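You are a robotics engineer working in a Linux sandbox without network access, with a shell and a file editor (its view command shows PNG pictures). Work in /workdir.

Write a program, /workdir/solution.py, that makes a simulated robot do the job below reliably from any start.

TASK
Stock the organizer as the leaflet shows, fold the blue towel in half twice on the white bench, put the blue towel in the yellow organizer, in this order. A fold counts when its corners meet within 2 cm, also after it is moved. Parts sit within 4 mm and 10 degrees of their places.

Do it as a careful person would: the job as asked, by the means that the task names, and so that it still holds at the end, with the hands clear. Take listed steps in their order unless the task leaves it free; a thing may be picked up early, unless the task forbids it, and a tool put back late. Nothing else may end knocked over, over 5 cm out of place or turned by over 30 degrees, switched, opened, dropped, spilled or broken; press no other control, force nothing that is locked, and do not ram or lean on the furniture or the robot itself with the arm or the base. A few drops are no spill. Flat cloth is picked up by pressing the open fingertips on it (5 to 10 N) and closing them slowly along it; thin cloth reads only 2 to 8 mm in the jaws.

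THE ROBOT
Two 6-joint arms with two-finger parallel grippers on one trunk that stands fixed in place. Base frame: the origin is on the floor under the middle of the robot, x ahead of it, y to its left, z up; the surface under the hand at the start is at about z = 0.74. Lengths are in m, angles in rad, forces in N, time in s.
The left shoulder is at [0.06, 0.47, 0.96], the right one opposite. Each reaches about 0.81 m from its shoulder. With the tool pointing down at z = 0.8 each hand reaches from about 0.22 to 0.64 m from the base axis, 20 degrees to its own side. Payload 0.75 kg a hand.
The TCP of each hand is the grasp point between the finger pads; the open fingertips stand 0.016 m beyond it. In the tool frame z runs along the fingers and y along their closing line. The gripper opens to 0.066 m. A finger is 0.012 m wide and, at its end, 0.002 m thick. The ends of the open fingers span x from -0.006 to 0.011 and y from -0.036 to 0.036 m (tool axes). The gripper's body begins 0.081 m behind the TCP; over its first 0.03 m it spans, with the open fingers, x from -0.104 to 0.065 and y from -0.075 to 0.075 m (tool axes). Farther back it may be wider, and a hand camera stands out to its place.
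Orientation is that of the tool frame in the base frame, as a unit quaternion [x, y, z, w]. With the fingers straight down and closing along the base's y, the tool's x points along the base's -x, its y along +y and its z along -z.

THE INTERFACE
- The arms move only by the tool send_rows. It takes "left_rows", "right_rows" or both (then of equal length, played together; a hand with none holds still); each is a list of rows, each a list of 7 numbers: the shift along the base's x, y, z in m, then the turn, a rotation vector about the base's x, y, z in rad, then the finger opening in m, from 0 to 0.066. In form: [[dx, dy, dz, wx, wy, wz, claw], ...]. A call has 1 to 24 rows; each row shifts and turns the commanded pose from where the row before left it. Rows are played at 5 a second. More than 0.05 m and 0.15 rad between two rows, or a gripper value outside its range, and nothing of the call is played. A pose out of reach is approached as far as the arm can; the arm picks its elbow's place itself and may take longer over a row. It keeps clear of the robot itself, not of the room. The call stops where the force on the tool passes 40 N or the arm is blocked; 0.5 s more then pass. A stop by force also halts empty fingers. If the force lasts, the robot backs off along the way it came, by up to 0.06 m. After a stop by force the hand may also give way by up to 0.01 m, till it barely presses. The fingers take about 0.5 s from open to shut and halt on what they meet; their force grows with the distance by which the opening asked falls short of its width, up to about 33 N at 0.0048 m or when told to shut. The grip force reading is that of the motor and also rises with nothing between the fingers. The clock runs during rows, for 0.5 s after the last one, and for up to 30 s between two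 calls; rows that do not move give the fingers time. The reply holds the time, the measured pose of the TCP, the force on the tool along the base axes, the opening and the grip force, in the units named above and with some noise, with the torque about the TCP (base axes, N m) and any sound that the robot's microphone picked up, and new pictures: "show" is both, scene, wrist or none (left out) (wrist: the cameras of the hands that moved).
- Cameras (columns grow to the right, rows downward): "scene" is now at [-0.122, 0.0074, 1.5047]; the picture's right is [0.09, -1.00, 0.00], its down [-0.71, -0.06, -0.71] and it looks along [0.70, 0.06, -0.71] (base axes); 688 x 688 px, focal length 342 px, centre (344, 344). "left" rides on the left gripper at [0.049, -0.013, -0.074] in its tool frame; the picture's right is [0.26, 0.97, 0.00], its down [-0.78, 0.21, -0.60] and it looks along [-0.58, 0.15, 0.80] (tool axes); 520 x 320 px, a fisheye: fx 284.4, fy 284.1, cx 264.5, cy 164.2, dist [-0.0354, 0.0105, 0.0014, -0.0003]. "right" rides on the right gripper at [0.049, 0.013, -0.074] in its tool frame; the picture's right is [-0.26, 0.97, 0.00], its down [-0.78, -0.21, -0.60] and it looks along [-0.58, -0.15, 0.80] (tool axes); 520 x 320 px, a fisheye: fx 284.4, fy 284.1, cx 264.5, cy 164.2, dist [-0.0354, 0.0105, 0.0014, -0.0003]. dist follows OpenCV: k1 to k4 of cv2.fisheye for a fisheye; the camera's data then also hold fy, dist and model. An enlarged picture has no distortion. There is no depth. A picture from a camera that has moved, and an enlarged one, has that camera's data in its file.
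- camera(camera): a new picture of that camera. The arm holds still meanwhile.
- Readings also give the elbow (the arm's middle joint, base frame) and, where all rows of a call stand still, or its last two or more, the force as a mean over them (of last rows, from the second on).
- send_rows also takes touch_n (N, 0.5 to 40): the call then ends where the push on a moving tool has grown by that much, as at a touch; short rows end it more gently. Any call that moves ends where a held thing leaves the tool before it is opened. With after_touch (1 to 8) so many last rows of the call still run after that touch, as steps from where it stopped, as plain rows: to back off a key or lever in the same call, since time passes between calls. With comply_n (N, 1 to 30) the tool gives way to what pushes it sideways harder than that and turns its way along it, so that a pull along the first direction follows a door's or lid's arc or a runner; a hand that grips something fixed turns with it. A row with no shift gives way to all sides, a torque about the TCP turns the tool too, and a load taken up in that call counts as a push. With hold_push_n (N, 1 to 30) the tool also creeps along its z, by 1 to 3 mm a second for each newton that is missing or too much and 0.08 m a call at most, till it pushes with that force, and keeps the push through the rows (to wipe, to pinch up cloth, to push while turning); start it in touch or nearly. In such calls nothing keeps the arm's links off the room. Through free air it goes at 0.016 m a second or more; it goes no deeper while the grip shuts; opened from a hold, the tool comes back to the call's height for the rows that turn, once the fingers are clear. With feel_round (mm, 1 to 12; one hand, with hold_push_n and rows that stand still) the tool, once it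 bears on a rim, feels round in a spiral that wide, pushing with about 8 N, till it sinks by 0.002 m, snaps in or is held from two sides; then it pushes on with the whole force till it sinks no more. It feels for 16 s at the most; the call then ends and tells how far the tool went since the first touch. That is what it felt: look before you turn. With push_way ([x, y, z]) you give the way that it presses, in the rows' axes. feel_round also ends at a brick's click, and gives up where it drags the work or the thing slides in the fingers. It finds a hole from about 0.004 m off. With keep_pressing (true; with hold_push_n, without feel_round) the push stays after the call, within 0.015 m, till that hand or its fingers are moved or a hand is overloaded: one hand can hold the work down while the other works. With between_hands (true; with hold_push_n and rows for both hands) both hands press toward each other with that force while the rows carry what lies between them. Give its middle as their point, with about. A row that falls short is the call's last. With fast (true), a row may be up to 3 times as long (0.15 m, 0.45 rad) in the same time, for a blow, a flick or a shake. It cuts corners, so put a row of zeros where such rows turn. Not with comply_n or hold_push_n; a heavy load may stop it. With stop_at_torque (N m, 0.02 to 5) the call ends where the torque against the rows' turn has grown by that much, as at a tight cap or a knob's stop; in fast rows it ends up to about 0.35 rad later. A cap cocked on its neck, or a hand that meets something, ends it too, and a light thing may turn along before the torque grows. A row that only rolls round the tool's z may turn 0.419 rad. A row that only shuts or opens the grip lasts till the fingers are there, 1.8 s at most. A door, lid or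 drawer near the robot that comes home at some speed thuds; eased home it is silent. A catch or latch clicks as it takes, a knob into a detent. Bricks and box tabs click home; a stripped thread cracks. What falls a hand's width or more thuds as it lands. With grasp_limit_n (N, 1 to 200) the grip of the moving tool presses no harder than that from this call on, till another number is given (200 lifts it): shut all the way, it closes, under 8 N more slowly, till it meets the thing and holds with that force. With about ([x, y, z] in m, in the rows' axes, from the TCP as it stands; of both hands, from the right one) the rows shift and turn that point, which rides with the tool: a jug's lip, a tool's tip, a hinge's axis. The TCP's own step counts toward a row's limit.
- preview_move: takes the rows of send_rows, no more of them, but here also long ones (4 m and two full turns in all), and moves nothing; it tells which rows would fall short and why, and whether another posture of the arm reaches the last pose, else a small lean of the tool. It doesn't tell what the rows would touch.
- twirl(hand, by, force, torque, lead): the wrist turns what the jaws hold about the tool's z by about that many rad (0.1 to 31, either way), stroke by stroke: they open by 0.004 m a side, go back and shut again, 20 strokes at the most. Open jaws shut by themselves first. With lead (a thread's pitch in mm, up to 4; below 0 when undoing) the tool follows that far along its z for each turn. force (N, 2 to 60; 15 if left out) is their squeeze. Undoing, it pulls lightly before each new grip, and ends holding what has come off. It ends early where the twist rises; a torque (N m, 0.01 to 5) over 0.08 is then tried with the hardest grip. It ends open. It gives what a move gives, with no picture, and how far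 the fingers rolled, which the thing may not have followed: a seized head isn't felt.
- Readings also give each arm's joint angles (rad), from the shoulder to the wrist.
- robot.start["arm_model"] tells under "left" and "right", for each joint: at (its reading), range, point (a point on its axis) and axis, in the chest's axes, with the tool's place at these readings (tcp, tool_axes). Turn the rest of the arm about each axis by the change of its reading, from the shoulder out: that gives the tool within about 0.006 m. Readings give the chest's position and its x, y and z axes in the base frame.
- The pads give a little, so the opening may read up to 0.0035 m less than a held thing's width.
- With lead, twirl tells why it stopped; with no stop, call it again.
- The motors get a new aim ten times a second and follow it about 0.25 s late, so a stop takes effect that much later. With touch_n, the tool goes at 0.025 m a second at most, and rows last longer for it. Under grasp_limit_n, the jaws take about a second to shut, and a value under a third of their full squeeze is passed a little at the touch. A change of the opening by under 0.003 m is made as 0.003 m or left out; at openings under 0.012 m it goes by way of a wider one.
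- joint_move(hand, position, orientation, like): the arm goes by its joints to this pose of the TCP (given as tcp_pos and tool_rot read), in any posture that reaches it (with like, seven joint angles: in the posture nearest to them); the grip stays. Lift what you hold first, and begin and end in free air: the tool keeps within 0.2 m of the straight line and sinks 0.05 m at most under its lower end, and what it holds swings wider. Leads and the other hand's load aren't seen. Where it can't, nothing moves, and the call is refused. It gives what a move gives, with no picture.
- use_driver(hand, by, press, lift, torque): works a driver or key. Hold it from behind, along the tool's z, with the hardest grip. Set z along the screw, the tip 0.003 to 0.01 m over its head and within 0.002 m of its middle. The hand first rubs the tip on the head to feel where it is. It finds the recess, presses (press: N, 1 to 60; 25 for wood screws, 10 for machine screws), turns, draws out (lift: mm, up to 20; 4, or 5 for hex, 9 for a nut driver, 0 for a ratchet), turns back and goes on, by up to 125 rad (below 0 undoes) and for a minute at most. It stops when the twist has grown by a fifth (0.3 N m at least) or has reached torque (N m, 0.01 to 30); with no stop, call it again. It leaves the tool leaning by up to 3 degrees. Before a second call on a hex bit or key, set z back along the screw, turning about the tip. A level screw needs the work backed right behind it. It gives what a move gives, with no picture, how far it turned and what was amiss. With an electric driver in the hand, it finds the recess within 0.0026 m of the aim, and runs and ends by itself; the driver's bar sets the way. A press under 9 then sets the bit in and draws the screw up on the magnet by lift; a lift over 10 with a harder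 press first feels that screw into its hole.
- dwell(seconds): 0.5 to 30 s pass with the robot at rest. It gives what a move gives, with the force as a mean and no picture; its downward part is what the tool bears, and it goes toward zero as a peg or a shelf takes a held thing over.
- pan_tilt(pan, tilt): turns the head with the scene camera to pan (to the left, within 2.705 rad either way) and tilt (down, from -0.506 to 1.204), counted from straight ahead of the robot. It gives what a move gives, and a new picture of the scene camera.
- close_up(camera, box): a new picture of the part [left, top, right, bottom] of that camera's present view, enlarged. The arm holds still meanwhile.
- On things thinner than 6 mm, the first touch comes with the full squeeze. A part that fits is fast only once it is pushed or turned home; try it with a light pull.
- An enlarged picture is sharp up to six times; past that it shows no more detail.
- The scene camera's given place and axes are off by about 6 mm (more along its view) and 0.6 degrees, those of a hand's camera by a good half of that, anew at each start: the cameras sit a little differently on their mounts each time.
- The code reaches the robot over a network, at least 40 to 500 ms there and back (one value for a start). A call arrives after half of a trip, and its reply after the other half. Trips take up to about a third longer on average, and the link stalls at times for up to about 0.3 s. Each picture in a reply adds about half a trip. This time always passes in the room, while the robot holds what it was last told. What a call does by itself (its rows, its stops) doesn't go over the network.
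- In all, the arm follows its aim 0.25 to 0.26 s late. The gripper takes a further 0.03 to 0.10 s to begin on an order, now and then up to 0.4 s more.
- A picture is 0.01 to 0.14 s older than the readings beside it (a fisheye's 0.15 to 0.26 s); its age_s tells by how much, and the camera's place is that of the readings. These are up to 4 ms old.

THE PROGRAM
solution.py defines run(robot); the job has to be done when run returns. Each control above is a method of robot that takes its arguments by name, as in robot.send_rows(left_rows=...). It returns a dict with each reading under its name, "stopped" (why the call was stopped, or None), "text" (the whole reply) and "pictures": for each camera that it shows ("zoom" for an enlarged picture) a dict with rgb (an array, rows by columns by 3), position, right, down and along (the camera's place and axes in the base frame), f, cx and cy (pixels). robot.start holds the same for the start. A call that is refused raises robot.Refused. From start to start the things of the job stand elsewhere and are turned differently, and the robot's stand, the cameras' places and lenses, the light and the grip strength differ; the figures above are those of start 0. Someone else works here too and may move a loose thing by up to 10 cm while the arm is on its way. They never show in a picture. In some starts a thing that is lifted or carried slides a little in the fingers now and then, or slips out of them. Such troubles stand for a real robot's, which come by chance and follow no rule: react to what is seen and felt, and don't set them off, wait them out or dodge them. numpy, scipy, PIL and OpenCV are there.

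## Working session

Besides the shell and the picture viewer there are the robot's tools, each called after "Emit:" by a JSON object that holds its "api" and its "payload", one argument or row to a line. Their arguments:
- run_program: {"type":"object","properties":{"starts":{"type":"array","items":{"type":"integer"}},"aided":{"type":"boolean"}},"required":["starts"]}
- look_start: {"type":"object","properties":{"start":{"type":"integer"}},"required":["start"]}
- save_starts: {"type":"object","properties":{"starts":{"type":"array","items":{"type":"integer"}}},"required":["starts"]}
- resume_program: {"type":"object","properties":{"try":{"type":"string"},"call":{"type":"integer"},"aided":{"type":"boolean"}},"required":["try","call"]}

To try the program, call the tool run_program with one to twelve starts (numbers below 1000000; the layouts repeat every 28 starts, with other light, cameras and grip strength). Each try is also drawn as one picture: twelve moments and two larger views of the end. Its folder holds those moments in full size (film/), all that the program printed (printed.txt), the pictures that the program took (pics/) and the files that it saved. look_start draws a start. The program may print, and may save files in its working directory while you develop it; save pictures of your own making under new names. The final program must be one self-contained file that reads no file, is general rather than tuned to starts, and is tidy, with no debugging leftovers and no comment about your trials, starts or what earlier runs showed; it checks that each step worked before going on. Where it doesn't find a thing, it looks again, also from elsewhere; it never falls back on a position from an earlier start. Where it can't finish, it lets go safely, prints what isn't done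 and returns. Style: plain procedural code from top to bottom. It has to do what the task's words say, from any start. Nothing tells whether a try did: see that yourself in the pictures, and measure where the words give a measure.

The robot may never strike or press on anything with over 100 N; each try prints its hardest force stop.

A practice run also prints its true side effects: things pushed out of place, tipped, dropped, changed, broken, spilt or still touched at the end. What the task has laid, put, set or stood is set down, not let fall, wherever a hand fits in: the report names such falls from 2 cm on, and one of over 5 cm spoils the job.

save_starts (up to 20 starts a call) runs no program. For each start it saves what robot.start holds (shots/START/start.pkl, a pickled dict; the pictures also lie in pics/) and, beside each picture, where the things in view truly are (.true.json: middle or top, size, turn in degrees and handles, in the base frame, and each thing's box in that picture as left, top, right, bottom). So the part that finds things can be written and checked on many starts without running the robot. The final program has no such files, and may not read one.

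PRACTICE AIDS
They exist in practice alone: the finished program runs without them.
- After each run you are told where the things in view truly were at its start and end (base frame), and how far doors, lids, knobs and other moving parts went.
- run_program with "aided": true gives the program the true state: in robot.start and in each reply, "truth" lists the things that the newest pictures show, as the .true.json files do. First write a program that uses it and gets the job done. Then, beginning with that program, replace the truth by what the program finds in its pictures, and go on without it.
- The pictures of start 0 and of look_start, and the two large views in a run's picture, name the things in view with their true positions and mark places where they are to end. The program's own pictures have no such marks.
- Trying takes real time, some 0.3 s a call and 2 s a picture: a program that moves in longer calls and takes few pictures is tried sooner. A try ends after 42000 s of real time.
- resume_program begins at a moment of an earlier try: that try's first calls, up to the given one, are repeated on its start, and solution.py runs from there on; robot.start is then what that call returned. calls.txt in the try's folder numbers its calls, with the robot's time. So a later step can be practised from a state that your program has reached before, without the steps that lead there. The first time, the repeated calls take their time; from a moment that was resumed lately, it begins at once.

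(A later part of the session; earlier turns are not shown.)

Emit:
{"api": "run_program", "payload": {
  "starts": [0,1,2,3,4,6,7,8,9,13,21,23],
  "aided": true
}}

```text
start 0: the program ran to its end; ended at 485 s after 212 calls; force stops 2, the hardest at 40 N; side effects: none; picture: runs/054_start0/film.png
truly, at the start (base frame, m): yellow organizer middle [0.462, 0.026, 0.755], turned -81.0 degrees; brass pipe nipple middle [0.318, -0.196, 0.759], turned -177.0 degrees; brass pipe nipple middle [0.632, -0.241, 0.765], turned 127.0 degrees; brass pipe nipple middle [0.553, -0.187, 0.772], turned 106.0 degrees; brass pipe nipple middle [0.576, -0.286, 0.778], turned -31.0 degrees; brass pipe nipple middle [0.661, -0.173, 0.784], turned -54.0 degrees; brass pipe nipple middle [0.438, -0.279, 0.791], turned -87.0 degrees; black pipe nipple middle [0.552, -0.35, 0.759], turned -84.0 degrees; black pipe nipple middle [0.343, -0.355, 0.765], turned -179.0 degrees; black pipe nipple middle [0.451, -0.177, 0.772], turned -65.0 degrees; black pipe nipple middle [0.296, -0.277, 0.778], turned 66.0 degrees; black pipe nipple middle [0.35, -0.257, 0.784], turned 119.0 degrees; black pipe nipple middle [0.504, -0.215, 0.791], turned 176.0 degrees; blue towel middle [0.475, 0.37, 0.755], its own corners [[0.439, 0.372, 0.741], [0.402, 0.289, 0.764], [0.508, 0.244, 0.741], [0.585, 0.468, 0.741]], 36% lying open; white bench top [0.595, 0.215, 0.74], turned -90.0 degrees; yellow organizer top [0.516, 0.034, 0.744], turned -81.0 degrees
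truly, at the end (base frame, m): yellow organizer middle [0.497, -0.23, 0.755], turned -83.0 degrees; brass pipe nipple middle [0.315, -0.205, 0.759], turned 172.0 degrees; brass pipe nipple middle [0.644, -0.352, 0.765], turned 127.0 degrees; brass pipe nipple middle [0.594, -0.358, 0.778], turned -14.0 degrees; brass pipe nipple middle [0.67, -0.194, 0.784], turned -28.0 degrees; brass pipe nipple middle [0.449, -0.375, 0.791], turned -93.0 degrees; black pipe nipple middle [0.335, -0.377, 0.765], turned 147.0 degrees; black pipe nipple middle [0.296, -0.277, 0.778], turned 66.0 degrees; black pipe nipple middle [0.368, -0.387, 0.784], turned 131.0 degrees; blue towel middle [0.49, 0.173, 0.742], its own corners [[0.562, 0.344, 0.747], [0.341, 0.321, 0.752], [0.382, -0.003, 0.75], [0.588, 0.021, 0.753]], 85% lying open; white bench top [0.595, 0.215, 0.74], turned -90.0 degrees; yellow organizer top [0.551, -0.224, 0.744], turned -83.0 degrees; leaflet middle [0.83, -0.048, 0.873], turned -90.0 degrees

start 1: the program ran to its end; ended at 492 s after 200 calls; force stops 1, the hardest at 40 N; side effects: shop towel is still touched; picture: runs/054_start1/film.png
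truly, at the start (base frame, m): yellow organizer middle [0.446, -0.05, 0.755], turned -85.0 degrees; brass pipe nipple middle [0.336, -0.472, 0.759], turned 51.0 degrees; brass pipe nipple middle [0.516, -0.472, 0.765], turned -138.0 degrees; brass pipe nipple middle [0.331, -0.346, 0.772], turned -148.0 degrees; brass pipe nipple middle [0.554, -0.382, 0.778], turned -109.0 degrees; brass pipe nipple middle [0.467, -0.331, 0.784], turned -79.0 degrees; brass pipe nipple middle [0.523, -0.337, 0.791], turned -104.0 degrees; black pipe nipple middle [0.323, -0.417, 0.759], turned 140.0 degrees; black pipe nipple middle [0.461, -0.405, 0.765], turned -107.0 degrees; black pipe nipple middle [0.614, -0.409, 0.772], turned -130.0 degrees; black pipe nipple middle [0.602, -0.286, 0.778], turned -171.0 degrees; black pipe nipple middle [0.404, -0.255, 0.784], turned 164.0 degrees; black pipe nipple middle [0.399, -0.379, 0.791], turned -154.0 degrees; blue towel middle [0.504, 0.28, 0.757], its own corners [[0.467, 0.289, 0.741], [0.41, 0.219, 0.771], [0.48, 0.223, 0.769], [0.613, 0.371, 0.741]], 29% lying open; white bench top [0.595, 0.115, 0.74], turned -90.0 degrees; yellow organizer top [0.501, -0.045, 0.744], turned -85.0 degrees
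truly, at the end (base frame, m): yellow organizer middle [0.467, -0.232, 0.755], turned -83.0 degrees; brass pipe nipple middle [0.336, -0.472, 0.759], turned 51.0 degrees; brass pipe nipple middle [0.516, -0.472, 0.765], turned -138.0 degrees; brass pipe nipple middle [0.336, -0.387, 0.772], turned -147.0 degrees; brass pipe nipple middle [0.554, -0.382, 0.778], turned -109.0 degrees; brass pipe nipple middle [0.473, -0.37, 0.784], turned -78.0 degrees; brass pipe nipple middle [0.526, -0.364, 0.791], turned -103.0 degrees; black pipe nipple middle [0.323, -0.417, 0.759], turned 140.0 degrees; black pipe nipple middle [0.461, -0.405, 0.765], turned -107.0 degrees; black pipe nipple middle [0.614, -0.409, 0.772], turned -130.0 degrees; black pipe nipple middle [0.612, -0.357, 0.778], turned -177.0 degrees; black pipe nipple middle [0.423, -0.379, 0.784], turned 157.0 degrees; black pipe nipple middle [0.397, -0.382, 0.791], turned -158.0 degrees; blue towel middle [0.441, 0.189, 0.745], its own corners [[0.467, 0.243, 0.742], [0.299, 0.066, 0.777], [0.353, 0.358, 0.741], [0.632, 0.276, 0.744]], 71% lying open; white bench top [0.595, 0.115, 0.74], turned -90.0 degrees; yellow organizer top [0.522, -0.225, 0.744], turned -83.0 degrees

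start 2: the program ran to its end; ended at 488 s after 231 calls; force stops 1, the hardest at 40 N; side effects: shop towel is still touched; picture: runs/054_start2/film.png
truly, at the start (base frame, m): yellow organizer middle [0.496, -0.048, 0.755], turned -92.0 degrees; brass pipe nipple middle [0.428, -0.571, 0.759], turned -101.0 degrees; brass pipe nipple middle [0.574, -0.489, 0.765], turned -70.0 degrees; brass pipe nipple middle [0.501, -0.33, 0.772], turned 42.0 degrees; brass pipe nipple middle [0.412, -0.303, 0.778], turned -93.0 degrees; brass pipe nipple middle [0.498, -0.497, 0.784], turned -75.0 degrees; brass pipe nipple middle [0.469, -0.414, 0.791], turned -71.0 degrees; black pipe nipple middle [0.575, -0.31, 0.759], turned -9.0 degrees; black pipe nipple middle [0.295, -0.163, 0.765], turned -162.0 degrees; black pipe nipple middle [0.402, -0.382, 0.772], turned 151.0 degrees; black pipe nipple middle [0.494, -0.55, 0.778], turned 115.0 degrees; black pipe nipple middle [0.408, -0.444, 0.784], turned 148.0 degrees; black pipe nipple middle [0.682, -0.489, 0.791], turned -122.0 degrees; blue towel middle [0.528, 0.185, 0.757], its own corners [[0.49, 0.174, 0.741], [0.49, 0.097, 0.776], [0.531, 0.08, 0.779], [0.66, 0.287, 0.741]], 37% lying open; white bench top [0.595, 0.015, 0.74], turned -90.0 degrees; yellow organizer top [0.551, -0.05, 0.744], turned -92.0 degrees
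truly, at the end (base frame, m): yellow organizer middle [0.5, -0.229, 0.755], turned -86.0 degrees; brass pipe nipple middle [0.504, -0.368, 0.772], turned 37.0 degrees; brass pipe nipple middle [0.419, -0.373, 0.778], turned -100.0 degrees; brass pipe nipple middle [0.498, -0.497, 0.784], turned -75.0 degrees; black pipe nipple middle [0.295, -0.163, 0.765], turned -162.0 degrees; black pipe nipple middle [0.4, -0.386, 0.772], turned 145.0 degrees; black pipe nipple middle [0.408, -0.444, 0.784], turned 148.0 degrees; black pipe nipple middle [0.682, -0.489, 0.791], turned -122.0 degrees; blue towel middle [0.474, 0.161, 0.749], its own corners [[0.504, 0.282, 0.771], [0.503, 0.291, 0.789], [0.317, 0.122, 0.741], [0.465, 0.02, 0.769]], 45% lying open; white bench top [0.595, 0.015, 0.74], turned -90.0 degrees; leaflet middle [0.797, -0.116, 0.873], turned -91.0 degrees

start 3: the program ran to its end; ended at 331 s after 180 calls; force stops 5, the hardest at 40 N; side effects: none; picture: runs/054_start3/film.png
truly, at the start (base frame, m): yellow organizer middle [0.454, 0.026, 0.755], turned -97.0 degrees; brass pipe nipple middle [0.612, -0.342, 0.759], turned -51.0 degrees; brass pipe nipple middle [0.526, -0.206, 0.765], turned -89.0 degrees; brass pipe nipple middle [0.437, -0.463, 0.772], turned 41.0 degrees; brass pipe nipple middle [0.469, -0.266, 0.778], turned -14.0 degrees; brass pipe nipple middle [0.562, -0.349, 0.784], turned -77.0 degrees; brass pipe nipple middle [0.322, -0.283, 0.791], turned -83.0 degrees; black pipe nipple middle [0.282, -0.424, 0.759], turned -104.0 degrees; black pipe nipple middle [0.622, -0.466, 0.765], turned -30.0 degrees; black pipe nipple middle [0.497, -0.489, 0.772], turned 43.0 degrees; black pipe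 nipple middle [0.578, -0.289, 0.778], turned 92.0 degrees; black pipe nipple middle [0.479, -0.374, 0.784], turned -3.0 degrees; black pipe nipple middle [0.708, -0.415, 0.791], turned 74.0 degrees; blue towel middle [0.442, 0.368, 0.759], its own corners [[0.412, 0.346, 0.741], [0.407, 0.279, 0.771], [0.415, 0.29, 0.766], [0.477, 0.482, 0.741]], 27% lying open; white bench top [0.595, 0.115, 0.74], turned -90.0 degrees; yellow organizer top [0.508, 0.019, 0.744], turned -97.0 degrees
truly, at the end (base frame, m): yellow organizer middle [0.458, 0.024, 0.755], turned -97.0 degrees; brass pipe nipple middle [0.613, -0.356, 0.759], turned -45.0 degrees; brass pipe nipple middle [0.527, -0.358, 0.765], turned -110.0 degrees; brass pipe nipple middle [0.437, -0.463, 0.772], turned 41.0 degrees; brass pipe nipple middle [0.471, -0.358, 0.778], turned -17.0 degrees; brass pipe nipple middle [0.56, -0.357, 0.784], turned -80.0 degrees; brass pipe nipple middle [0.323, -0.292, 0.751], turned 1.0 degrees; black pipe nipple middle [0.282, -0.424, 0.759], turned -104.0 degrees; black pipe nipple middle [0.622, -0.466, 0.765], turned -30.0 degrees; black pipe nipple middle [0.497, -0.489, 0.772], turned 43.0 degrees; black pipe nipple middle [0.583, -0.36, 0.778], turned 89.0 degrees; black pipe nipple middle [0.48, -0.38, 0.784], turned 0.0 degrees; black pipe nipple middle [0.708, -0.415, 0.791], turned 74.0 degrees; blue towel middle [0.511, 0.025, 0.748], its own corners [[0.446, 0.111, 0.758], [0.45, 0.085, 0.754], [0.448, 0.115, 0.745], [0.461, 0.108, 0.746]], 28% lying open; white bench top [0.595, 0.115, 0.74], turned -90.0 degrees; yellow organizer top [0.512, 0.017, 0.744], turned -97.0 degrees

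start 4: the program ran to its end; ended at 486 s after 211 calls; force stops 0; side effects: none; picture: runs/054_start4/film.png
truly, at the start (base frame, m): yellow organizer middle [0.461, -0.116, 0.755], turned -77.0 degrees; brass pipe nipple middle [0.355, -0.426, 0.759], turned -150.0 degrees; brass pipe nipple middle [0.473, -0.485, 0.765], turned -69.0 degrees; brass pipe nipple middle [0.483, -0.543, 0.772], turned 27.0 degrees; brass pipe nipple middle [0.467, -0.326, 0.778], turned -135.0 degrees; brass pipe nipple middle [0.417, -0.4, 0.784], turned -84.0 degrees; brass pipe nipple middle [0.46, -0.404, 0.791], turned -114.0 degrees; black pipe nipple middle [0.606, -0.369, 0.759], turned -52.0 degrees; black pipe nipple middle [0.307, -0.377, 0.765], turned 61.0 degrees; black pipe nipple middle [0.297, -0.431, 0.772], turned -125.0 degrees; black pipe nipple middle [0.533, -0.572, 0.778], turned -158.0 degrees; black pipe nipple middle [0.301, -0.547, 0.784], turned -127.0 degrees; black pipe nipple middle [0.285, -0.485, 0.791], turned -60.0 degrees; blue towel middle [0.546, 0.248, 0.757], its own corners [[0.511, 0.255, 0.741], [0.455, 0.204, 0.759], [0.48, 0.204, 0.758], [0.665, 0.303, 0.741]], 30% lying open; white bench top [0.595, 0.015, 0.74], turned -90.0 degrees; yellow organizer top [0.515, -0.103, 0.744], turned -77.0 degrees
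truly, at the end (base frame, m): yellow organizer middle [0.475, -0.205, 0.755], turned -88.0 degrees; brass pipe nipple middle [0.355, -0.426, 0.759], turned -150.0 degrees; brass pipe nipple middle [0.473, -0.485, 0.765], turned -69.0 degrees; brass pipe nipple middle [0.483, -0.543, 0.772], turned 27.0 degrees; brass pipe nipple middle [0.467, -0.344, 0.778], turned -131.0 degrees; brass pipe nipple middle [0.417, -0.4, 0.784], turned -84.0 degrees; brass pipe nipple middle [0.46, -0.404, 0.791], turned -114.0 degrees; black pipe nipple middle [0.606, -0.369, 0.759], turned -52.0 degrees; black pipe nipple middle [0.307, -0.377, 0.765], turned 61.0 degrees; black pipe nipple middle [0.297, -0.431, 0.772], turned -125.0 degrees; black pipe nipple middle [0.533, -0.572, 0.778], turned -158.0 degrees; black pipe nipple middle [0.301, -0.547, 0.784], turned -127.0 degrees; black pipe nipple middle [0.285, -0.485, 0.791], turned -60.0 degrees; blue towel middle [0.493, 0.175, 0.745], its own corners [[0.38, 0.014, 0.741], [0.563, 0.026, 0.753], [0.553, 0.311, 0.782], [0.413, 0.338, 0.747]], 75% lying open; white bench top [0.595, 0.015, 0.74], turned -90.0 degrees; yellow organizer top [0.529, -0.203, 0.744], turned -88.0 degrees

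start 6: the program ran to its end; ended at 486 s after 193 calls; force stops 0; side effects: shop towel is still touched; picture: runs/054_start6/film.png
truly, at the start (base frame, m): yellow organizer middle [0.545, 0.011, 0.755], turned 4.0 degrees; brass pipe nipple middle [0.48, -0.306, 0.759], turned -107.0 degrees; brass pipe nipple middle [0.571, -0.476, 0.765], turned 33.0 degrees; brass pipe nipple middle [0.42, -0.244, 0.772], turned 158.0 degrees; brass pipe nipple middle [0.664, -0.391, 0.778], turned -115.0 degrees; brass pipe nipple middle [0.544, -0.302, 0.784], turned -59.0 degrees; brass pipe nipple middle [0.573, -0.247, 0.791], turned -77.0 degrees; black pipe nipple middle [0.694, -0.209, 0.759], turned 169.0 degrees; black pipe nipple middle [0.39, -0.454, 0.765], turned 31.0 degrees; black pipe nipple middle [0.612, -0.393, 0.772], turned -93.0 degrees; black pipe nipple middle [0.657, -0.459, 0.778], turned -100.0 degrees; black pipe nipple middle [0.497, -0.37, 0.784], turned 50.0 degrees; black pipe nipple middle [0.487, -0.462, 0.791], turned -159.0 degrees; blue towel middle [0.6, 0.361, 0.758], its own corners [[0.577, 0.347, 0.741], [0.552, 0.28, 0.76], [0.653, 0.236, 0.741], [0.686, 0.464, 0.741]], 31% lying open; white bench top [0.695, 0.115, 0.74], turned -90.0 degrees; yellow organizer top [0.541, 0.066, 0.744], turned 4.0 degrees
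truly, at the end (base frame, m): yellow organizer middle [0.568, -0.214, 0.755], turned 11.0 degrees; brass pipe nipple middle [0.488, -0.408, 0.759], turned -117.0 degrees; brass pipe nipple middle [0.571, -0.476, 0.765], turned 33.0 degrees; brass pipe nipple middle [0.42, -0.244, 0.772], turned 158.0 degrees; brass pipe nipple middle [0.664, -0.391, 0.778], turned -115.0 degrees; brass pipe nipple middle [0.559, -0.394, 0.784], turned -62.0 degrees; brass pipe nipple middle [0.596, -0.387, 0.791], turned -77.0 degrees; black pipe nipple middle [0.723, -0.365, 0.759], turned 162.0 degrees; black pipe nipple middle [0.39, -0.454, 0.765], turned 31.0 degrees; black pipe nipple middle [0.616, -0.399, 0.772], turned -90.0 degrees; black pipe nipple middle [0.657, -0.459, 0.778], turned -100.0 degrees; black pipe nipple middle [0.511, -0.406, 0.784], turned 73.0 degrees; black pipe nipple middle [0.487, -0.462, 0.791], turned -159.0 degrees; blue towel middle [0.562, 0.361, 0.751], its own corners [[0.437, 0.219, 0.741], [0.531, 0.329, 0.741], [0.702, 0.523, 0.756], [0.6, 0.264, 0.751]], 43% lying open; white bench top [0.695, 0.115, 0.74], turned -90.0 degrees; yellow organizer top [0.557, -0.16, 0.744], turned 11.0 degrees

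start 7: the program ran to its end; ended at 486 s after 237 calls; force stops 0; side effects: shop towel is still touched; picture: runs/054_start7/film.png
truly, at the start (base frame, m): yellow organizer middle [0.514, 0.013, 0.755], turned -59.0 degrees; brass pipe nipple middle [0.39, -0.431, 0.759], turned -79.0 degrees; brass pipe nipple middle [0.627, -0.418, 0.765], turned -92.0 degrees; brass pipe nipple middle [0.658, -0.353, 0.772], turned 11.0 degrees; brass pipe nipple middle [0.317, -0.402, 0.778], turned -113.0 degrees; brass pipe nipple middle [0.546, -0.348, 0.784], turned -71.0 degrees; brass pipe nipple middle [0.603, -0.295, 0.791], turned -93.0 degrees; black pipe nipple middle [0.33, -0.281, 0.759], turned -46.0 degrees; black pipe nipple middle [0.455, -0.307, 0.765], turned 80.0 degrees; black pipe nipple middle [0.506, -0.253, 0.772], turned -53.0 degrees; black pipe nipple middle [0.413, -0.247, 0.778], turned 46.0 degrees; black pipe nipple middle [0.685, -0.255, 0.784], turned 71.0 degrees; black pipe nipple middle [0.376, -0.366, 0.791], turned -1.0 degrees; blue towel middle [0.542, 0.415, 0.759], its own corners [[0.508, 0.411, 0.741], [0.472, 0.345, 0.779], [0.486, 0.354, 0.769], [0.66, 0.499, 0.741]], 28% lying open; white bench top [0.645, 0.165, 0.74], turned -90.0 degrees; yellow organizer top [0.561, 0.041, 0.744], turned -59.0 degrees
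truly, at the end (base frame, m): yellow organizer middle [0.574, -0.184, 0.755], turned -81.0 degrees; brass pipe nipple middle [0.39, -0.431, 0.759], turned -79.0 degrees; brass pipe nipple middle [0.627, -0.418, 0.765], turned -92.0 degrees; brass pipe nipple middle [0.658, -0.353, 0.772], turned 11.0 degrees; brass pipe nipple middle [0.317, -0.402, 0.778], turned -113.0 degrees; brass pipe nipple middle [0.546, -0.348, 0.784], turned -71.0 degrees; brass pipe nipple middle [0.607, -0.319, 0.791], turned -93.0 degrees; black pipe nipple middle [0.33, -0.281, 0.759], turned -46.0 degrees; black pipe nipple middle [0.461, -0.345, 0.765], turned 83.0 degrees; black pipe nipple middle [0.519, -0.336, 0.772], turned -45.0 degrees; black pipe nipple middle [0.404, -0.254, 0.778], turned 36.0 degrees; black pipe nipple middle [0.694, -0.308, 0.784], turned 66.0 degrees; black pipe nipple middle [0.376, -0.366, 0.791], turned -1.0 degrees; blue towel middle [0.46, 0.246, 0.752], its own corners [[0.373, 0.274, 0.741], [0.45, 0.431, 0.765], [0.415, 0.161, 0.751], [0.434, 0.154, 0.741]], 34% lying open; white bench top [0.645, 0.165, 0.74], turned -90.0 degrees; yellow organizer top [0.628, -0.176, 0.744], turned -81.0 degrees

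start 8: the program ran to its end; ended at 487 s after 215 calls; force stops 0; side effects: shop towel is still touched; picture: runs/054_start8/film.png
truly, at the start (base frame, m): yellow organizer middle [0.463, 0.069, 0.755], turned -90.0 degrees; brass pipe nipple middle [0.351, -0.344, 0.759], turned -5.0 degrees; brass pipe nipple middle [0.392, -0.268, 0.765], turned 15.0 degrees; brass pipe nipple middle [0.575, -0.324, 0.772], turned -14.0 degrees; brass pipe nipple middle [0.585, -0.185, 0.778], turned -59.0 degrees; brass pipe nipple middle [0.66, -0.266, 0.784], turned -92.0 degrees; brass pipe nipple middle [0.402, -0.135, 0.791], turned -70.0 degrees; black pipe nipple middle [0.542, -0.383, 0.759], turned -26.0 degrees; black pipe nipple middle [0.44, -0.207, 0.765], turned 59.0 degrees; black pipe nipple middle [0.319, -0.215, 0.772], turned -148.0 degrees; black pipe nipple middle [0.31, -0.29, 0.778], turned -125.0 degrees; black pipe nipple middle [0.387, -0.215, 0.784], turned 111.0 degrees; black pipe nipple middle [0.578, -0.233, 0.791], turned -139.0 degrees; blue towel middle [0.55, 0.379, 0.755], its own corners [[0.518, 0.353, 0.741], [0.513, 0.286, 0.771], [0.61, 0.261, 0.741], [0.599, 0.508, 0.741]], 34% lying open; white bench top [0.595, 0.215, 0.74], turned -90.0 degrees; yellow organizer top [0.518, 0.069, 0.744], turned -90.0 degrees
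truly, at the end (base frame, m): yellow organizer middle [0.469, -0.223, 0.755], turned -89.0 degrees; brass pipe nipple middle [0.351, -0.364, 0.759], turned -6.0 degrees; brass pipe nipple middle [0.398, -0.363, 0.765], turned 12.0 degrees; brass pipe nipple middle [0.572, -0.385, 0.772], turned -23.0 degrees; brass pipe nipple middle [0.602, -0.36, 0.778], turned -45.0 degrees; brass pipe nipple middle [0.66, -0.266, 0.784], turned -92.0 degrees; brass pipe nipple middle [0.418, -0.363, 0.791], turned -58.0 degrees; black pipe nipple middle [0.542, -0.383, 0.759], turned -26.0 degrees; black pipe nipple middle [0.442, -0.366, 0.765], turned 57.0 degrees; black pipe nipple middle [0.328, -0.367, 0.772], turned -143.0 degrees; black pipe nipple middle [0.293, -0.353, 0.778], turned -168.0 degrees; black pipe nipple middle [0.374, -0.366, 0.784], turned 102.0 degrees; black pipe nipple middle [0.579, -0.363, 0.791], turned -158.0 degrees; blue towel middle [0.446, 0.173, 0.748], its own corners [[0.443, 0.388, 0.748], [0.44, 0.139, 0.756], [0.445, -0.042, 0.75], [0.432, 0.166, 0.741]], 49% lying open; white bench top [0.595, 0.215, 0.74], turned -90.0 degrees; yellow organizer top [0.524, -0.223, 0.744], turned -89.0 degrees

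start 9: the program ran to its end; ended at 489 s after 207 calls; force stops 0; side effects: none; picture: runs/054_start9/film.png
truly, at the start (base frame, m): yellow organizer middle [0.57, 0.001, 0.755], turned -18.0 degrees; brass pipe nipple middle [0.788, -0.383, 0.759], turned -65.0 degrees; brass pipe nipple middle [0.569, -0.362, 0.765], turned 12.0 degrees; brass pipe nipple middle [0.57, -0.409, 0.772], turned -169.0 degrees; brass pipe nipple middle [0.44, -0.252, 0.778], turned 138.0 degrees; brass pipe nipple middle [0.658, -0.392, 0.784], turned -126.0 degrees; brass pipe nipple middle [0.497, -0.302, 0.791], turned -124.0 degrees; black pipe nipple middle [0.505, -0.496, 0.759], turned -163.0 degrees; black pipe nipple middle [0.493, -0.236, 0.765], turned 21.0 degrees; black pipe nipple middle [0.426, -0.348, 0.772], turned -81.0 degrees; black pipe nipple middle [0.725, -0.25, 0.778], turned 43.0 degrees; black pipe nipple middle [0.658, -0.45, 0.784], turned 101.0 degrees; black pipe nipple middle [0.617, -0.306, 0.791], turned -48.0 degrees; blue towel middle [0.629, 0.343, 0.758], its own corners [[0.595, 0.339, 0.741], [0.569, 0.258, 0.757], [0.699, 0.232, 0.741], [0.683, 0.446, 0.741]], 30% lying open; white bench top [0.695, 0.115, 0.74], turned -90.0 degrees; yellow organizer top [0.588, 0.053, 0.744], turned -18.0 degrees
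truly, at the end (base frame, m): yellow organizer middle [0.525, -0.268, 0.755], turned 7.0 degrees; brass pipe nipple middle [0.788, -0.383, 0.759], turned -65.0 degrees; brass pipe nipple middle [0.585, -0.438, 0.765], turned -4.0 degrees; brass pipe nipple middle [0.566, -0.447, 0.772], turned 171.0 degrees; brass pipe nipple middle [0.456, -0.454, 0.778], turned 129.0 degrees; brass pipe nipple middle [0.664, -0.428, 0.784], turned -135.0 degrees; brass pipe nipple middle [0.514, -0.447, 0.791], turned -129.0 degrees; black pipe nipple middle [0.505, -0.496, 0.759], turned -163.0 degrees; black pipe nipple middle [0.49, -0.452, 0.765], turned -44.0 degrees; black pipe nipple middle [0.43, -0.46, 0.772], turned -119.0 degrees; black pipe nipple middle [0.725, -0.25, 0.778], turned 43.0 degrees; black pipe nipple middle [0.658, -0.451, 0.784], turned 101.0 degrees; black pipe nipple middle [0.63, -0.435, 0.791], turned -66.0 degrees; blue towel middle [0.573, 0.239, 0.751], its own corners [[0.447, 0.117, 0.741], [0.51, 0.209, 0.741], [0.714, 0.394, 0.765], [0.49, 0.269, 0.741]], 39% lying open; white bench top [0.695, 0.115, 0.74], turned -90.0 degrees; yellow organizer top [0.518, -0.214, 0.744], turned 7.0 degrees

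start 13: the program ran to its end; ended at 492 s after 213 calls; force stops 2, the hardest at 40 N; side effects: shop towel is still touched; picture: runs/054_start13/film.png
truly, at the start (base frame, m): yellow organizer middle [0.549, 0.05, 0.755], turned -84.0 degrees; brass pipe nipple middle [0.365, -0.392, 0.759], turned 3.0 degrees; brass pipe nipple middle [0.513, -0.13, 0.765], turned 133.0 degrees; brass pipe nipple middle [0.49, -0.4, 0.772], turned 91.0 degrees; brass pipe nipple middle [0.671, -0.443, 0.778], turned -31.0 degrees; brass pipe nipple middle [0.747, -0.384, 0.784], turned -51.0 degrees; brass pipe nipple middle [0.493, -0.27, 0.791], turned -124.0 degrees; black pipe nipple middle [0.406, -0.346, 0.759], turned -92.0 degrees; black pipe nipple middle [0.545, -0.246, 0.765], turned -73.0 degrees; black pipe nipple middle [0.44, -0.393, 0.772], turned 69.0 degrees; black pipe nipple middle [0.525, -0.454, 0.778], turned -175.0 degrees; black pipe nipple middle [0.716, -0.496, 0.784], turned 145.0 degrees; black pipe nipple middle [0.569, -0.393, 0.791], turned 28.0 degrees; blue towel middle [0.618, 0.348, 0.758], its own corners [[0.585, 0.332, 0.741], [0.546, 0.269, 0.761], [0.642, 0.233, 0.741], [0.716, 0.42, 0.741]], 31% lying open; white bench top [0.695, 0.115, 0.74], turned -90.0 degrees; yellow organizer top [0.604, 0.056, 0.744], turned -84.0 degrees
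truly, at the end (base frame, m): yellow organizer middle [0.591, -0.246, 0.755], turned -69.0 degrees; brass pipe nipple middle [0.365, -0.392, 0.759], turned 3.0 degrees; brass pipe nipple middle [0.558, -0.406, 0.765], turned 87.0 degrees; brass pipe nipple middle [0.503, -0.427, 0.772], turned 84.0 degrees; brass pipe nipple middle [0.671, -0.443, 0.778], turned -31.0 degrees; brass pipe nipple middle [0.747, -0.384, 0.784], turned -51.0 degrees; brass pipe nipple middle [0.533, -0.416, 0.791], turned -142.0 degrees; black pipe nipple middle [0.406, -0.346, 0.759], turned -92.0 degrees; black pipe nipple middle [0.592, -0.396, 0.765], turned -96.0 degrees; black pipe nipple middle [0.44, -0.393, 0.772], turned 69.0 degrees; black pipe nipple middle [0.525, -0.454, 0.778], turned -175.0 degrees; black pipe nipple middle [0.716, -0.496, 0.784], turned 145.0 degrees; black pipe nipple middle [0.578, -0.418, 0.791], turned 21.0 degrees; blue towel middle [0.5, 0.204, 0.744], its own corners [[0.618, 0.36, 0.763], [0.426, 0.262, 0.741], [0.411, 0.017, 0.754], [0.506, 0.114, 0.741]], 69% lying open; white bench top [0.695, 0.115, 0.74], turned -90.0 degrees; yellow organizer top [0.642, -0.226, 0.744], turned -69.0 degrees

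start 21: the program ran to its end; ended at 486 s after 213 calls; force stops 0; side effects: nip brass on the floor; picture: runs/054_start21/film.png
truly, at the start (base frame, m): yellow organizer middle [0.551, 0.069, 0.755], turned -87.0 degrees; brass pipe nipple middle [0.459, -0.17, 0.759], turned 138.0 degrees; brass pipe nipple middle [0.537, -0.349, 0.765], turned 120.0 degrees; brass pipe nipple middle [0.504, -0.218, 0.772], turned 123.0 degrees; brass pipe nipple middle [0.396, -0.277, 0.778], turned 5.0 degrees; brass pipe nipple middle [0.624, -0.3, 0.784], turned -90.0 degrees; brass pipe nipple middle [0.6, -0.208, 0.791], turned -80.0 degrees; black pipe nipple middle [0.713, -0.266, 0.759], turned 172.0 degrees; black pipe nipple middle [0.656, -0.213, 0.765], turned -73.0 degrees; black pipe nipple middle [0.634, -0.15, 0.772], turned 49.0 degrees; black pipe nipple middle [0.603, -0.356, 0.778], turned -128.0 degrees; black pipe nipple middle [0.496, -0.281, 0.784], turned -35.0 degrees; black pipe nipple middle [0.436, -0.335, 0.791], turned 64.0 degrees; blue towel middle [0.541, 0.403, 0.767], its own corners [[0.524, 0.402, 0.741], [0.476, 0.335, 0.762], [0.484, 0.338, 0.763], [0.579, 0.498, 0.741]], 19% lying open; white bench top [0.695, 0.215, 0.74], turned -90.0 degrees; yellow organizer top [0.606, 0.073, 0.744], turned -87.0 degrees
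truly, at the end (base frame, m): yellow organizer middle [0.583, -0.271, 0.755], turned -65.0 degrees; brass pipe nipple middle [0.394, -0.279, 0.778], turned 2.0 degrees; brass pipe nipple middle [0.656, -0.39, 0.784], turned -101.0 degrees; brass pipe nipple middle [0.638, -0.398, 0.791], turned -125.0 degrees; black pipe nipple middle [0.738, -0.356, 0.759], turned 143.0 degrees; black pipe nipple middle [0.702, -0.372, 0.765], turned -77.0 degrees; black pipe nipple middle [0.679, -0.383, 0.772], turned 30.0 degrees; black pipe nipple middle [0.617, -0.411, 0.778], turned -157.0 degrees; black pipe nipple middle [0.469, -0.481, 0.763], turned 23.0 degrees; blue towel middle [0.518, 0.145, 0.745], its own corners [[0.569, -0.029, 0.743], [0.493, 0.004, 0.741], [0.426, 0.315, 0.741], [0.559, 0.302, 0.743]], 63% lying open; white bench top [0.695, 0.215, 0.74], turned -90.0 degrees; leaflet middle [0.854, -0.071, 0.873], turned -86.0 degrees

start 23: the program ran to its end; ended at 486 s after 223 calls; force stops 0; side effects: shop towel is still touched; picture: runs/054_start23/film.png
truly, at the start (base frame, m): yellow organizer middle [0.513, -0.088, 0.755], turned -9.0 degrees; brass pipe nipple middle [0.446, -0.528, 0.759], turned -12.0 degrees; brass pipe nipple middle [0.487, -0.492, 0.765], turned 7.0 degrees; brass pipe nipple middle [0.614, -0.506, 0.772], turned 166.0 degrees; brass pipe nipple middle [0.395, -0.448, 0.778], turned -91.0 degrees; brass pipe nipple middle [0.507, -0.45, 0.784], turned -54.0 degrees; brass pipe nipple middle [0.435, -0.374, 0.791], turned -74.0 degrees; black pipe nipple middle [0.63, -0.369, 0.759], turned -26.0 degrees; black pipe nipple middle [0.539, -0.572, 0.765], turned 89.0 degrees; black pipe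 nipple middle [0.557, -0.481, 0.772], turned -109.0 degrees; black pipe nipple middle [0.474, -0.584, 0.778], turned 1.0 degrees; black pipe nipple middle [0.297, -0.368, 0.784], turned -14.0 degrees; black pipe nipple middle [0.375, -0.304, 0.791], turned -94.0 degrees; blue towel middle [0.504, 0.175, 0.758], its own corners [[0.471, 0.185, 0.741], [0.41, 0.114, 0.774], [0.471, 0.126, 0.769], [0.606, 0.26, 0.741]], 29% lying open; white bench top [0.595, 0.015, 0.74], turned -90.0 degrees; yellow organizer top [0.522, -0.033, 0.744], turned -9.0 degrees
truly, at the end (base frame, m): yellow organizer middle [0.494, -0.265, 0.755], turned 7.0 degrees; brass pipe nipple middle [0.614, -0.506, 0.772], turned 166.0 degrees; brass pipe nipple middle [0.507, -0.45, 0.784], turned -54.0 degrees; black pipe nipple middle [0.645, -0.426, 0.759], turned -17.0 degrees; black pipe nipple middle [0.557, -0.481, 0.772], turned -109.0 degrees; black pipe nipple middle [0.297, -0.368, 0.784], turned -14.0 degrees; blue towel middle [0.37, 0.145, 0.749], its own corners [[0.269, 0.307, 0.755], [0.479, 0.182, 0.751], [0.513, 0.103, 0.747], [0.269, 0.003, 0.758]], 65% lying open; white bench top [0.595, 0.015, 0.74], turned -90.0 degrees; yellow organizer top [0.488, -0.211, 0.744], turned 7.0 degrees
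```

```bash
cd /workdir; for s in 0 1 2 3 4 6 7 8 9 13 21 23; do echo "== $s: $(grep -E "^[0-9]+ TOP|FOLD|GIVEUP|IRONED|^[0-9]+ IN|END" runs/054_start$s/log.txt | awk '{ if ($2=="TOP") printf "%s:%s(%s) ", $1,$4,($5 ~ /^0\./ && $6 ~ /^0\./)? $5"/"$6 : $5; else if ($2 ~ /FOLD/) printf "[%s] ", $NF; else printf "%s ", $2}')"; done
```

```text
== 0: 38:drag(0.00/0.36) 77:pair(0.67/0.62) 108:pair(0.41/0.68) 161:fold(0.81) 199:F1(0.41) [False] 199:pair(0.63/0.41) 254:pair(0.35/0.47) 301:drag(0.00/0.3) 328:pair(0.45/0.38) 375:shake(0.17/0.39) 413:drag(0.24/0.32) 444:pair(0.32/0.44) GIVEUP 
== 1: 36:drag(0.00/0.29) 73:pair(0.30/0.53) 124:drag(0.22/0.5) 154:drag(0.00/0.54) 190:shake(0.45/0.66) 223:drag(0.14/0.46) 252:drag(0.00/0.55) 283:drag(0.00/0.75) 314:drag(0.00/0.75) 338:shake(0.00/0.87) 374:drag(0.15/0.52) 408:drag(0.17/0.59) 439:drag(0.00/0.6) 477:pair(0.43/0.71) GIVEUP 
== 2: 38:drag(0.24/0.38) 66:drag(0.14/0.56) 100:drag(0.00/0.76) 128:pair(0.78/0.93) 179:pair(0.82/0.66) 221:pair(0.85/0.65) 269:fold(0.76) 306:F1(0.49) [True] 340:turned(0.43) 370:F2(0.3) [False] 370:drag(0.15/0.3) 403:drag(0.00/0.32) 445:pair(0.27/0.31) GIVEUP 
== 3: 49:drag(0.00/0.27) 75:drag(0.22/0.3) 96:drag(0.00/0.49) 119:pair(0.49/0.75) 167:fold(0.78) 199:F1(0.48) [True] 217:turned(0.5) 245:F2(0.27) [True] 258:ironed(0.27) IRONED 277:staged(0.27) 297:T(0.28) IN END 
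== 4: 24:drag(0.00/0.3) 58:drag(0.14/0.41) 104:drag(0.07/0.64) 137:drag(0.00/0.67) 167:shake(0.24/0.78) 207:drag(0.07/0.39) 235:drag(0.00/0.39) 259:drag(0.00/0.41) 290:pair(0.24/0.68) 341:fold(0.63) 374:pair(0.54/0.58) 420:fold(0.71) 453:fold(0.72) 486:fold(0.75) GIVEUP 
== 6: 26:drag(0.00/0.31) 55:drag(0.22/0.53) 88:drag(0.00/0.59) 118:pair(0.20/0.91) 170:shake(0.26/0.59) 208:drag(0.00/0.39) 242:pair(0.42/0.42) 298:pair(0.33/0.42) 338:drag(0.19/0.39) 363:shake(0.00/0.48) 400:drag(0.00/0.33) 429:shake(0.06/0.35) 466:drag(0.12/0.38) GIVEUP 
== 7: 47:drag(0.00/0.28) 79:pair(0.55/0.67) 131:fold(0.61) 166:F1(0.38) [False] 166:pair(0.71/0.38) 222:fold(0.6) 257:F1(0.49) [True] 274:turned(0.49) 304:F2(0.26) [False] 304:drag(0.05/0.26) 333:drag(0.00/0.37) 360:pair(0.24/0.37) 406:drag(0.00/0.33) 437:shake(0.00/0.34) 472:drag(0.00/0.37) GIVEUP 
== 8: 26:drag(0.00/0.34) 62:pair(0.54/0.51) 120:drag(0.14/0.26) 150:drag(0.00/0.27) 178:shake(0.12/0.3) 210:pair(0.36/0.47) 258:drag(0.18/0.42) 289:pair(0.33/0.52) 335:drag(0.24/0.39) 352:shake(0.16/0.4) 391:drag(0.02/0.47) 427:drag(0.00/0.47) 448:drag(0.00/0.51) 477:drag(0.00/0.5) GIVEUP 
== 9: 28:drag(0.00/0.3) 63:pair(0.51/0.56) 117:pair(0.54/0.69) 176:fold(0.56) 216:F1(0.46) [False] 216:drag(0.00/0.46) 245:drag(0.00/0.45) 287:pair(0.83/0.46) 338:pair(0.35/0.46) 386:shake(0.13/0.51) 424:drag(0.01/0.38) 461:drag(0.10/0.37) 483:drag(0.02/0.39) GIVEUP 
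== 13: 67:drag(0.00/0.31) 113:pair(0.43/0.59) 161:fold(0.46) 195:pair(0.74/0.38) 247:fold(0.62) 286:drag(0.11/0.55) 317:shake(0.00/0.59) 351:pair(0.35/0.42) 398:drag(0.05/0.44) 422:drag(0.00/0.62) 452:drag(0.00/0.69) 477:shake(0.12/0.72) GIVEUP 
== 21: 62:drag(0.00/0.19) 96:drag(0.19/0.23) 123:drag(0.00/0.29) 155:drag(0.11/0.32) 185:shake(0.00/0.35) 219:drag(0.13/0.35) 247:drag(0.17/0.37) 264:drag(0.12/0.38) 290:drag(0.00/0.62) 317:fold(0.79) 347:shake(0.24/0.76) 384:drag(0.15/0.44) 412:drag(0.00/0.43) 440:pair(0.63/0.44) GIVEUP 
== 23: 24:drag(0.13/0.3) 55:drag(0.10/0.38) 88:drag(0.00/0.55) 110:pair(0.37/0.79) 161:shake(0.46/0.69) 198:drag(0.27/0.42) 230:drag(0.10/0.48) 256:drag(0.00/0.65) 282:pair(0.58/0.93) 329:fold(0.67) 362:shake(0.17/0.75) 394:drag(0.00/0.39) 421:drag(0.04/0.4) 446:drag(0.00/0.41) 467:pair(0.18/0.64) GIVEUP 
```

```bash
cd /workdir; cat dev/tops.py; python3 - <<'E'
import cv2,glob,numpy as np
def sheet(starts,size,cols,out):
    rows=[]
    for s in starts:
        F=sorted(glob.glob(f'runs/054_start{s}/top*.png'))[:cols]
        ims=[cv2.resize(cv2.imread(f),(size,size),interpolation=cv2.INTER_AREA) for f in F]
        ims+=[np.zeros((size,size,3),np.uint8)]*(cols-len(ims)); rows.append(np.hstack(ims))
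    cv2.imwrite(out,np.vstack(rows))
sheet([0,1,2,4,6,7],250,8,'view/a.png'); sheet([8,9,13,21,23,3],250,8,'view/b.png')
E
```

```text
import sys,glob,cv2,numpy as np
# tops.py run size [maxcols] [pattern]
run,size=sys.argv[1],int(sys.argv[2]); mc=int(sys.argv[3]) if len(sys.argv)>3 else 99; pat=sys.argv[4] if len(sys.argv)>4 else 'top*.png'
rows=[]
for d in sorted(glob.glob(f'runs/{run}*')):
    ims=[cv2.resize(cv2.imread(f),(size,size),interpolation=cv2.INTER_AREA) for f in sorted(glob.glob(d+'/'+pat))]
    rows+=[ims[i:i+mc] for i in range(0,len(ims),mc)]
n=max(map(len,rows))
cv2.imwrite('view/a.png',np.vstack([np.hstack(r+[r[0]*0]*(n-len(r))) for r in rows]))
```

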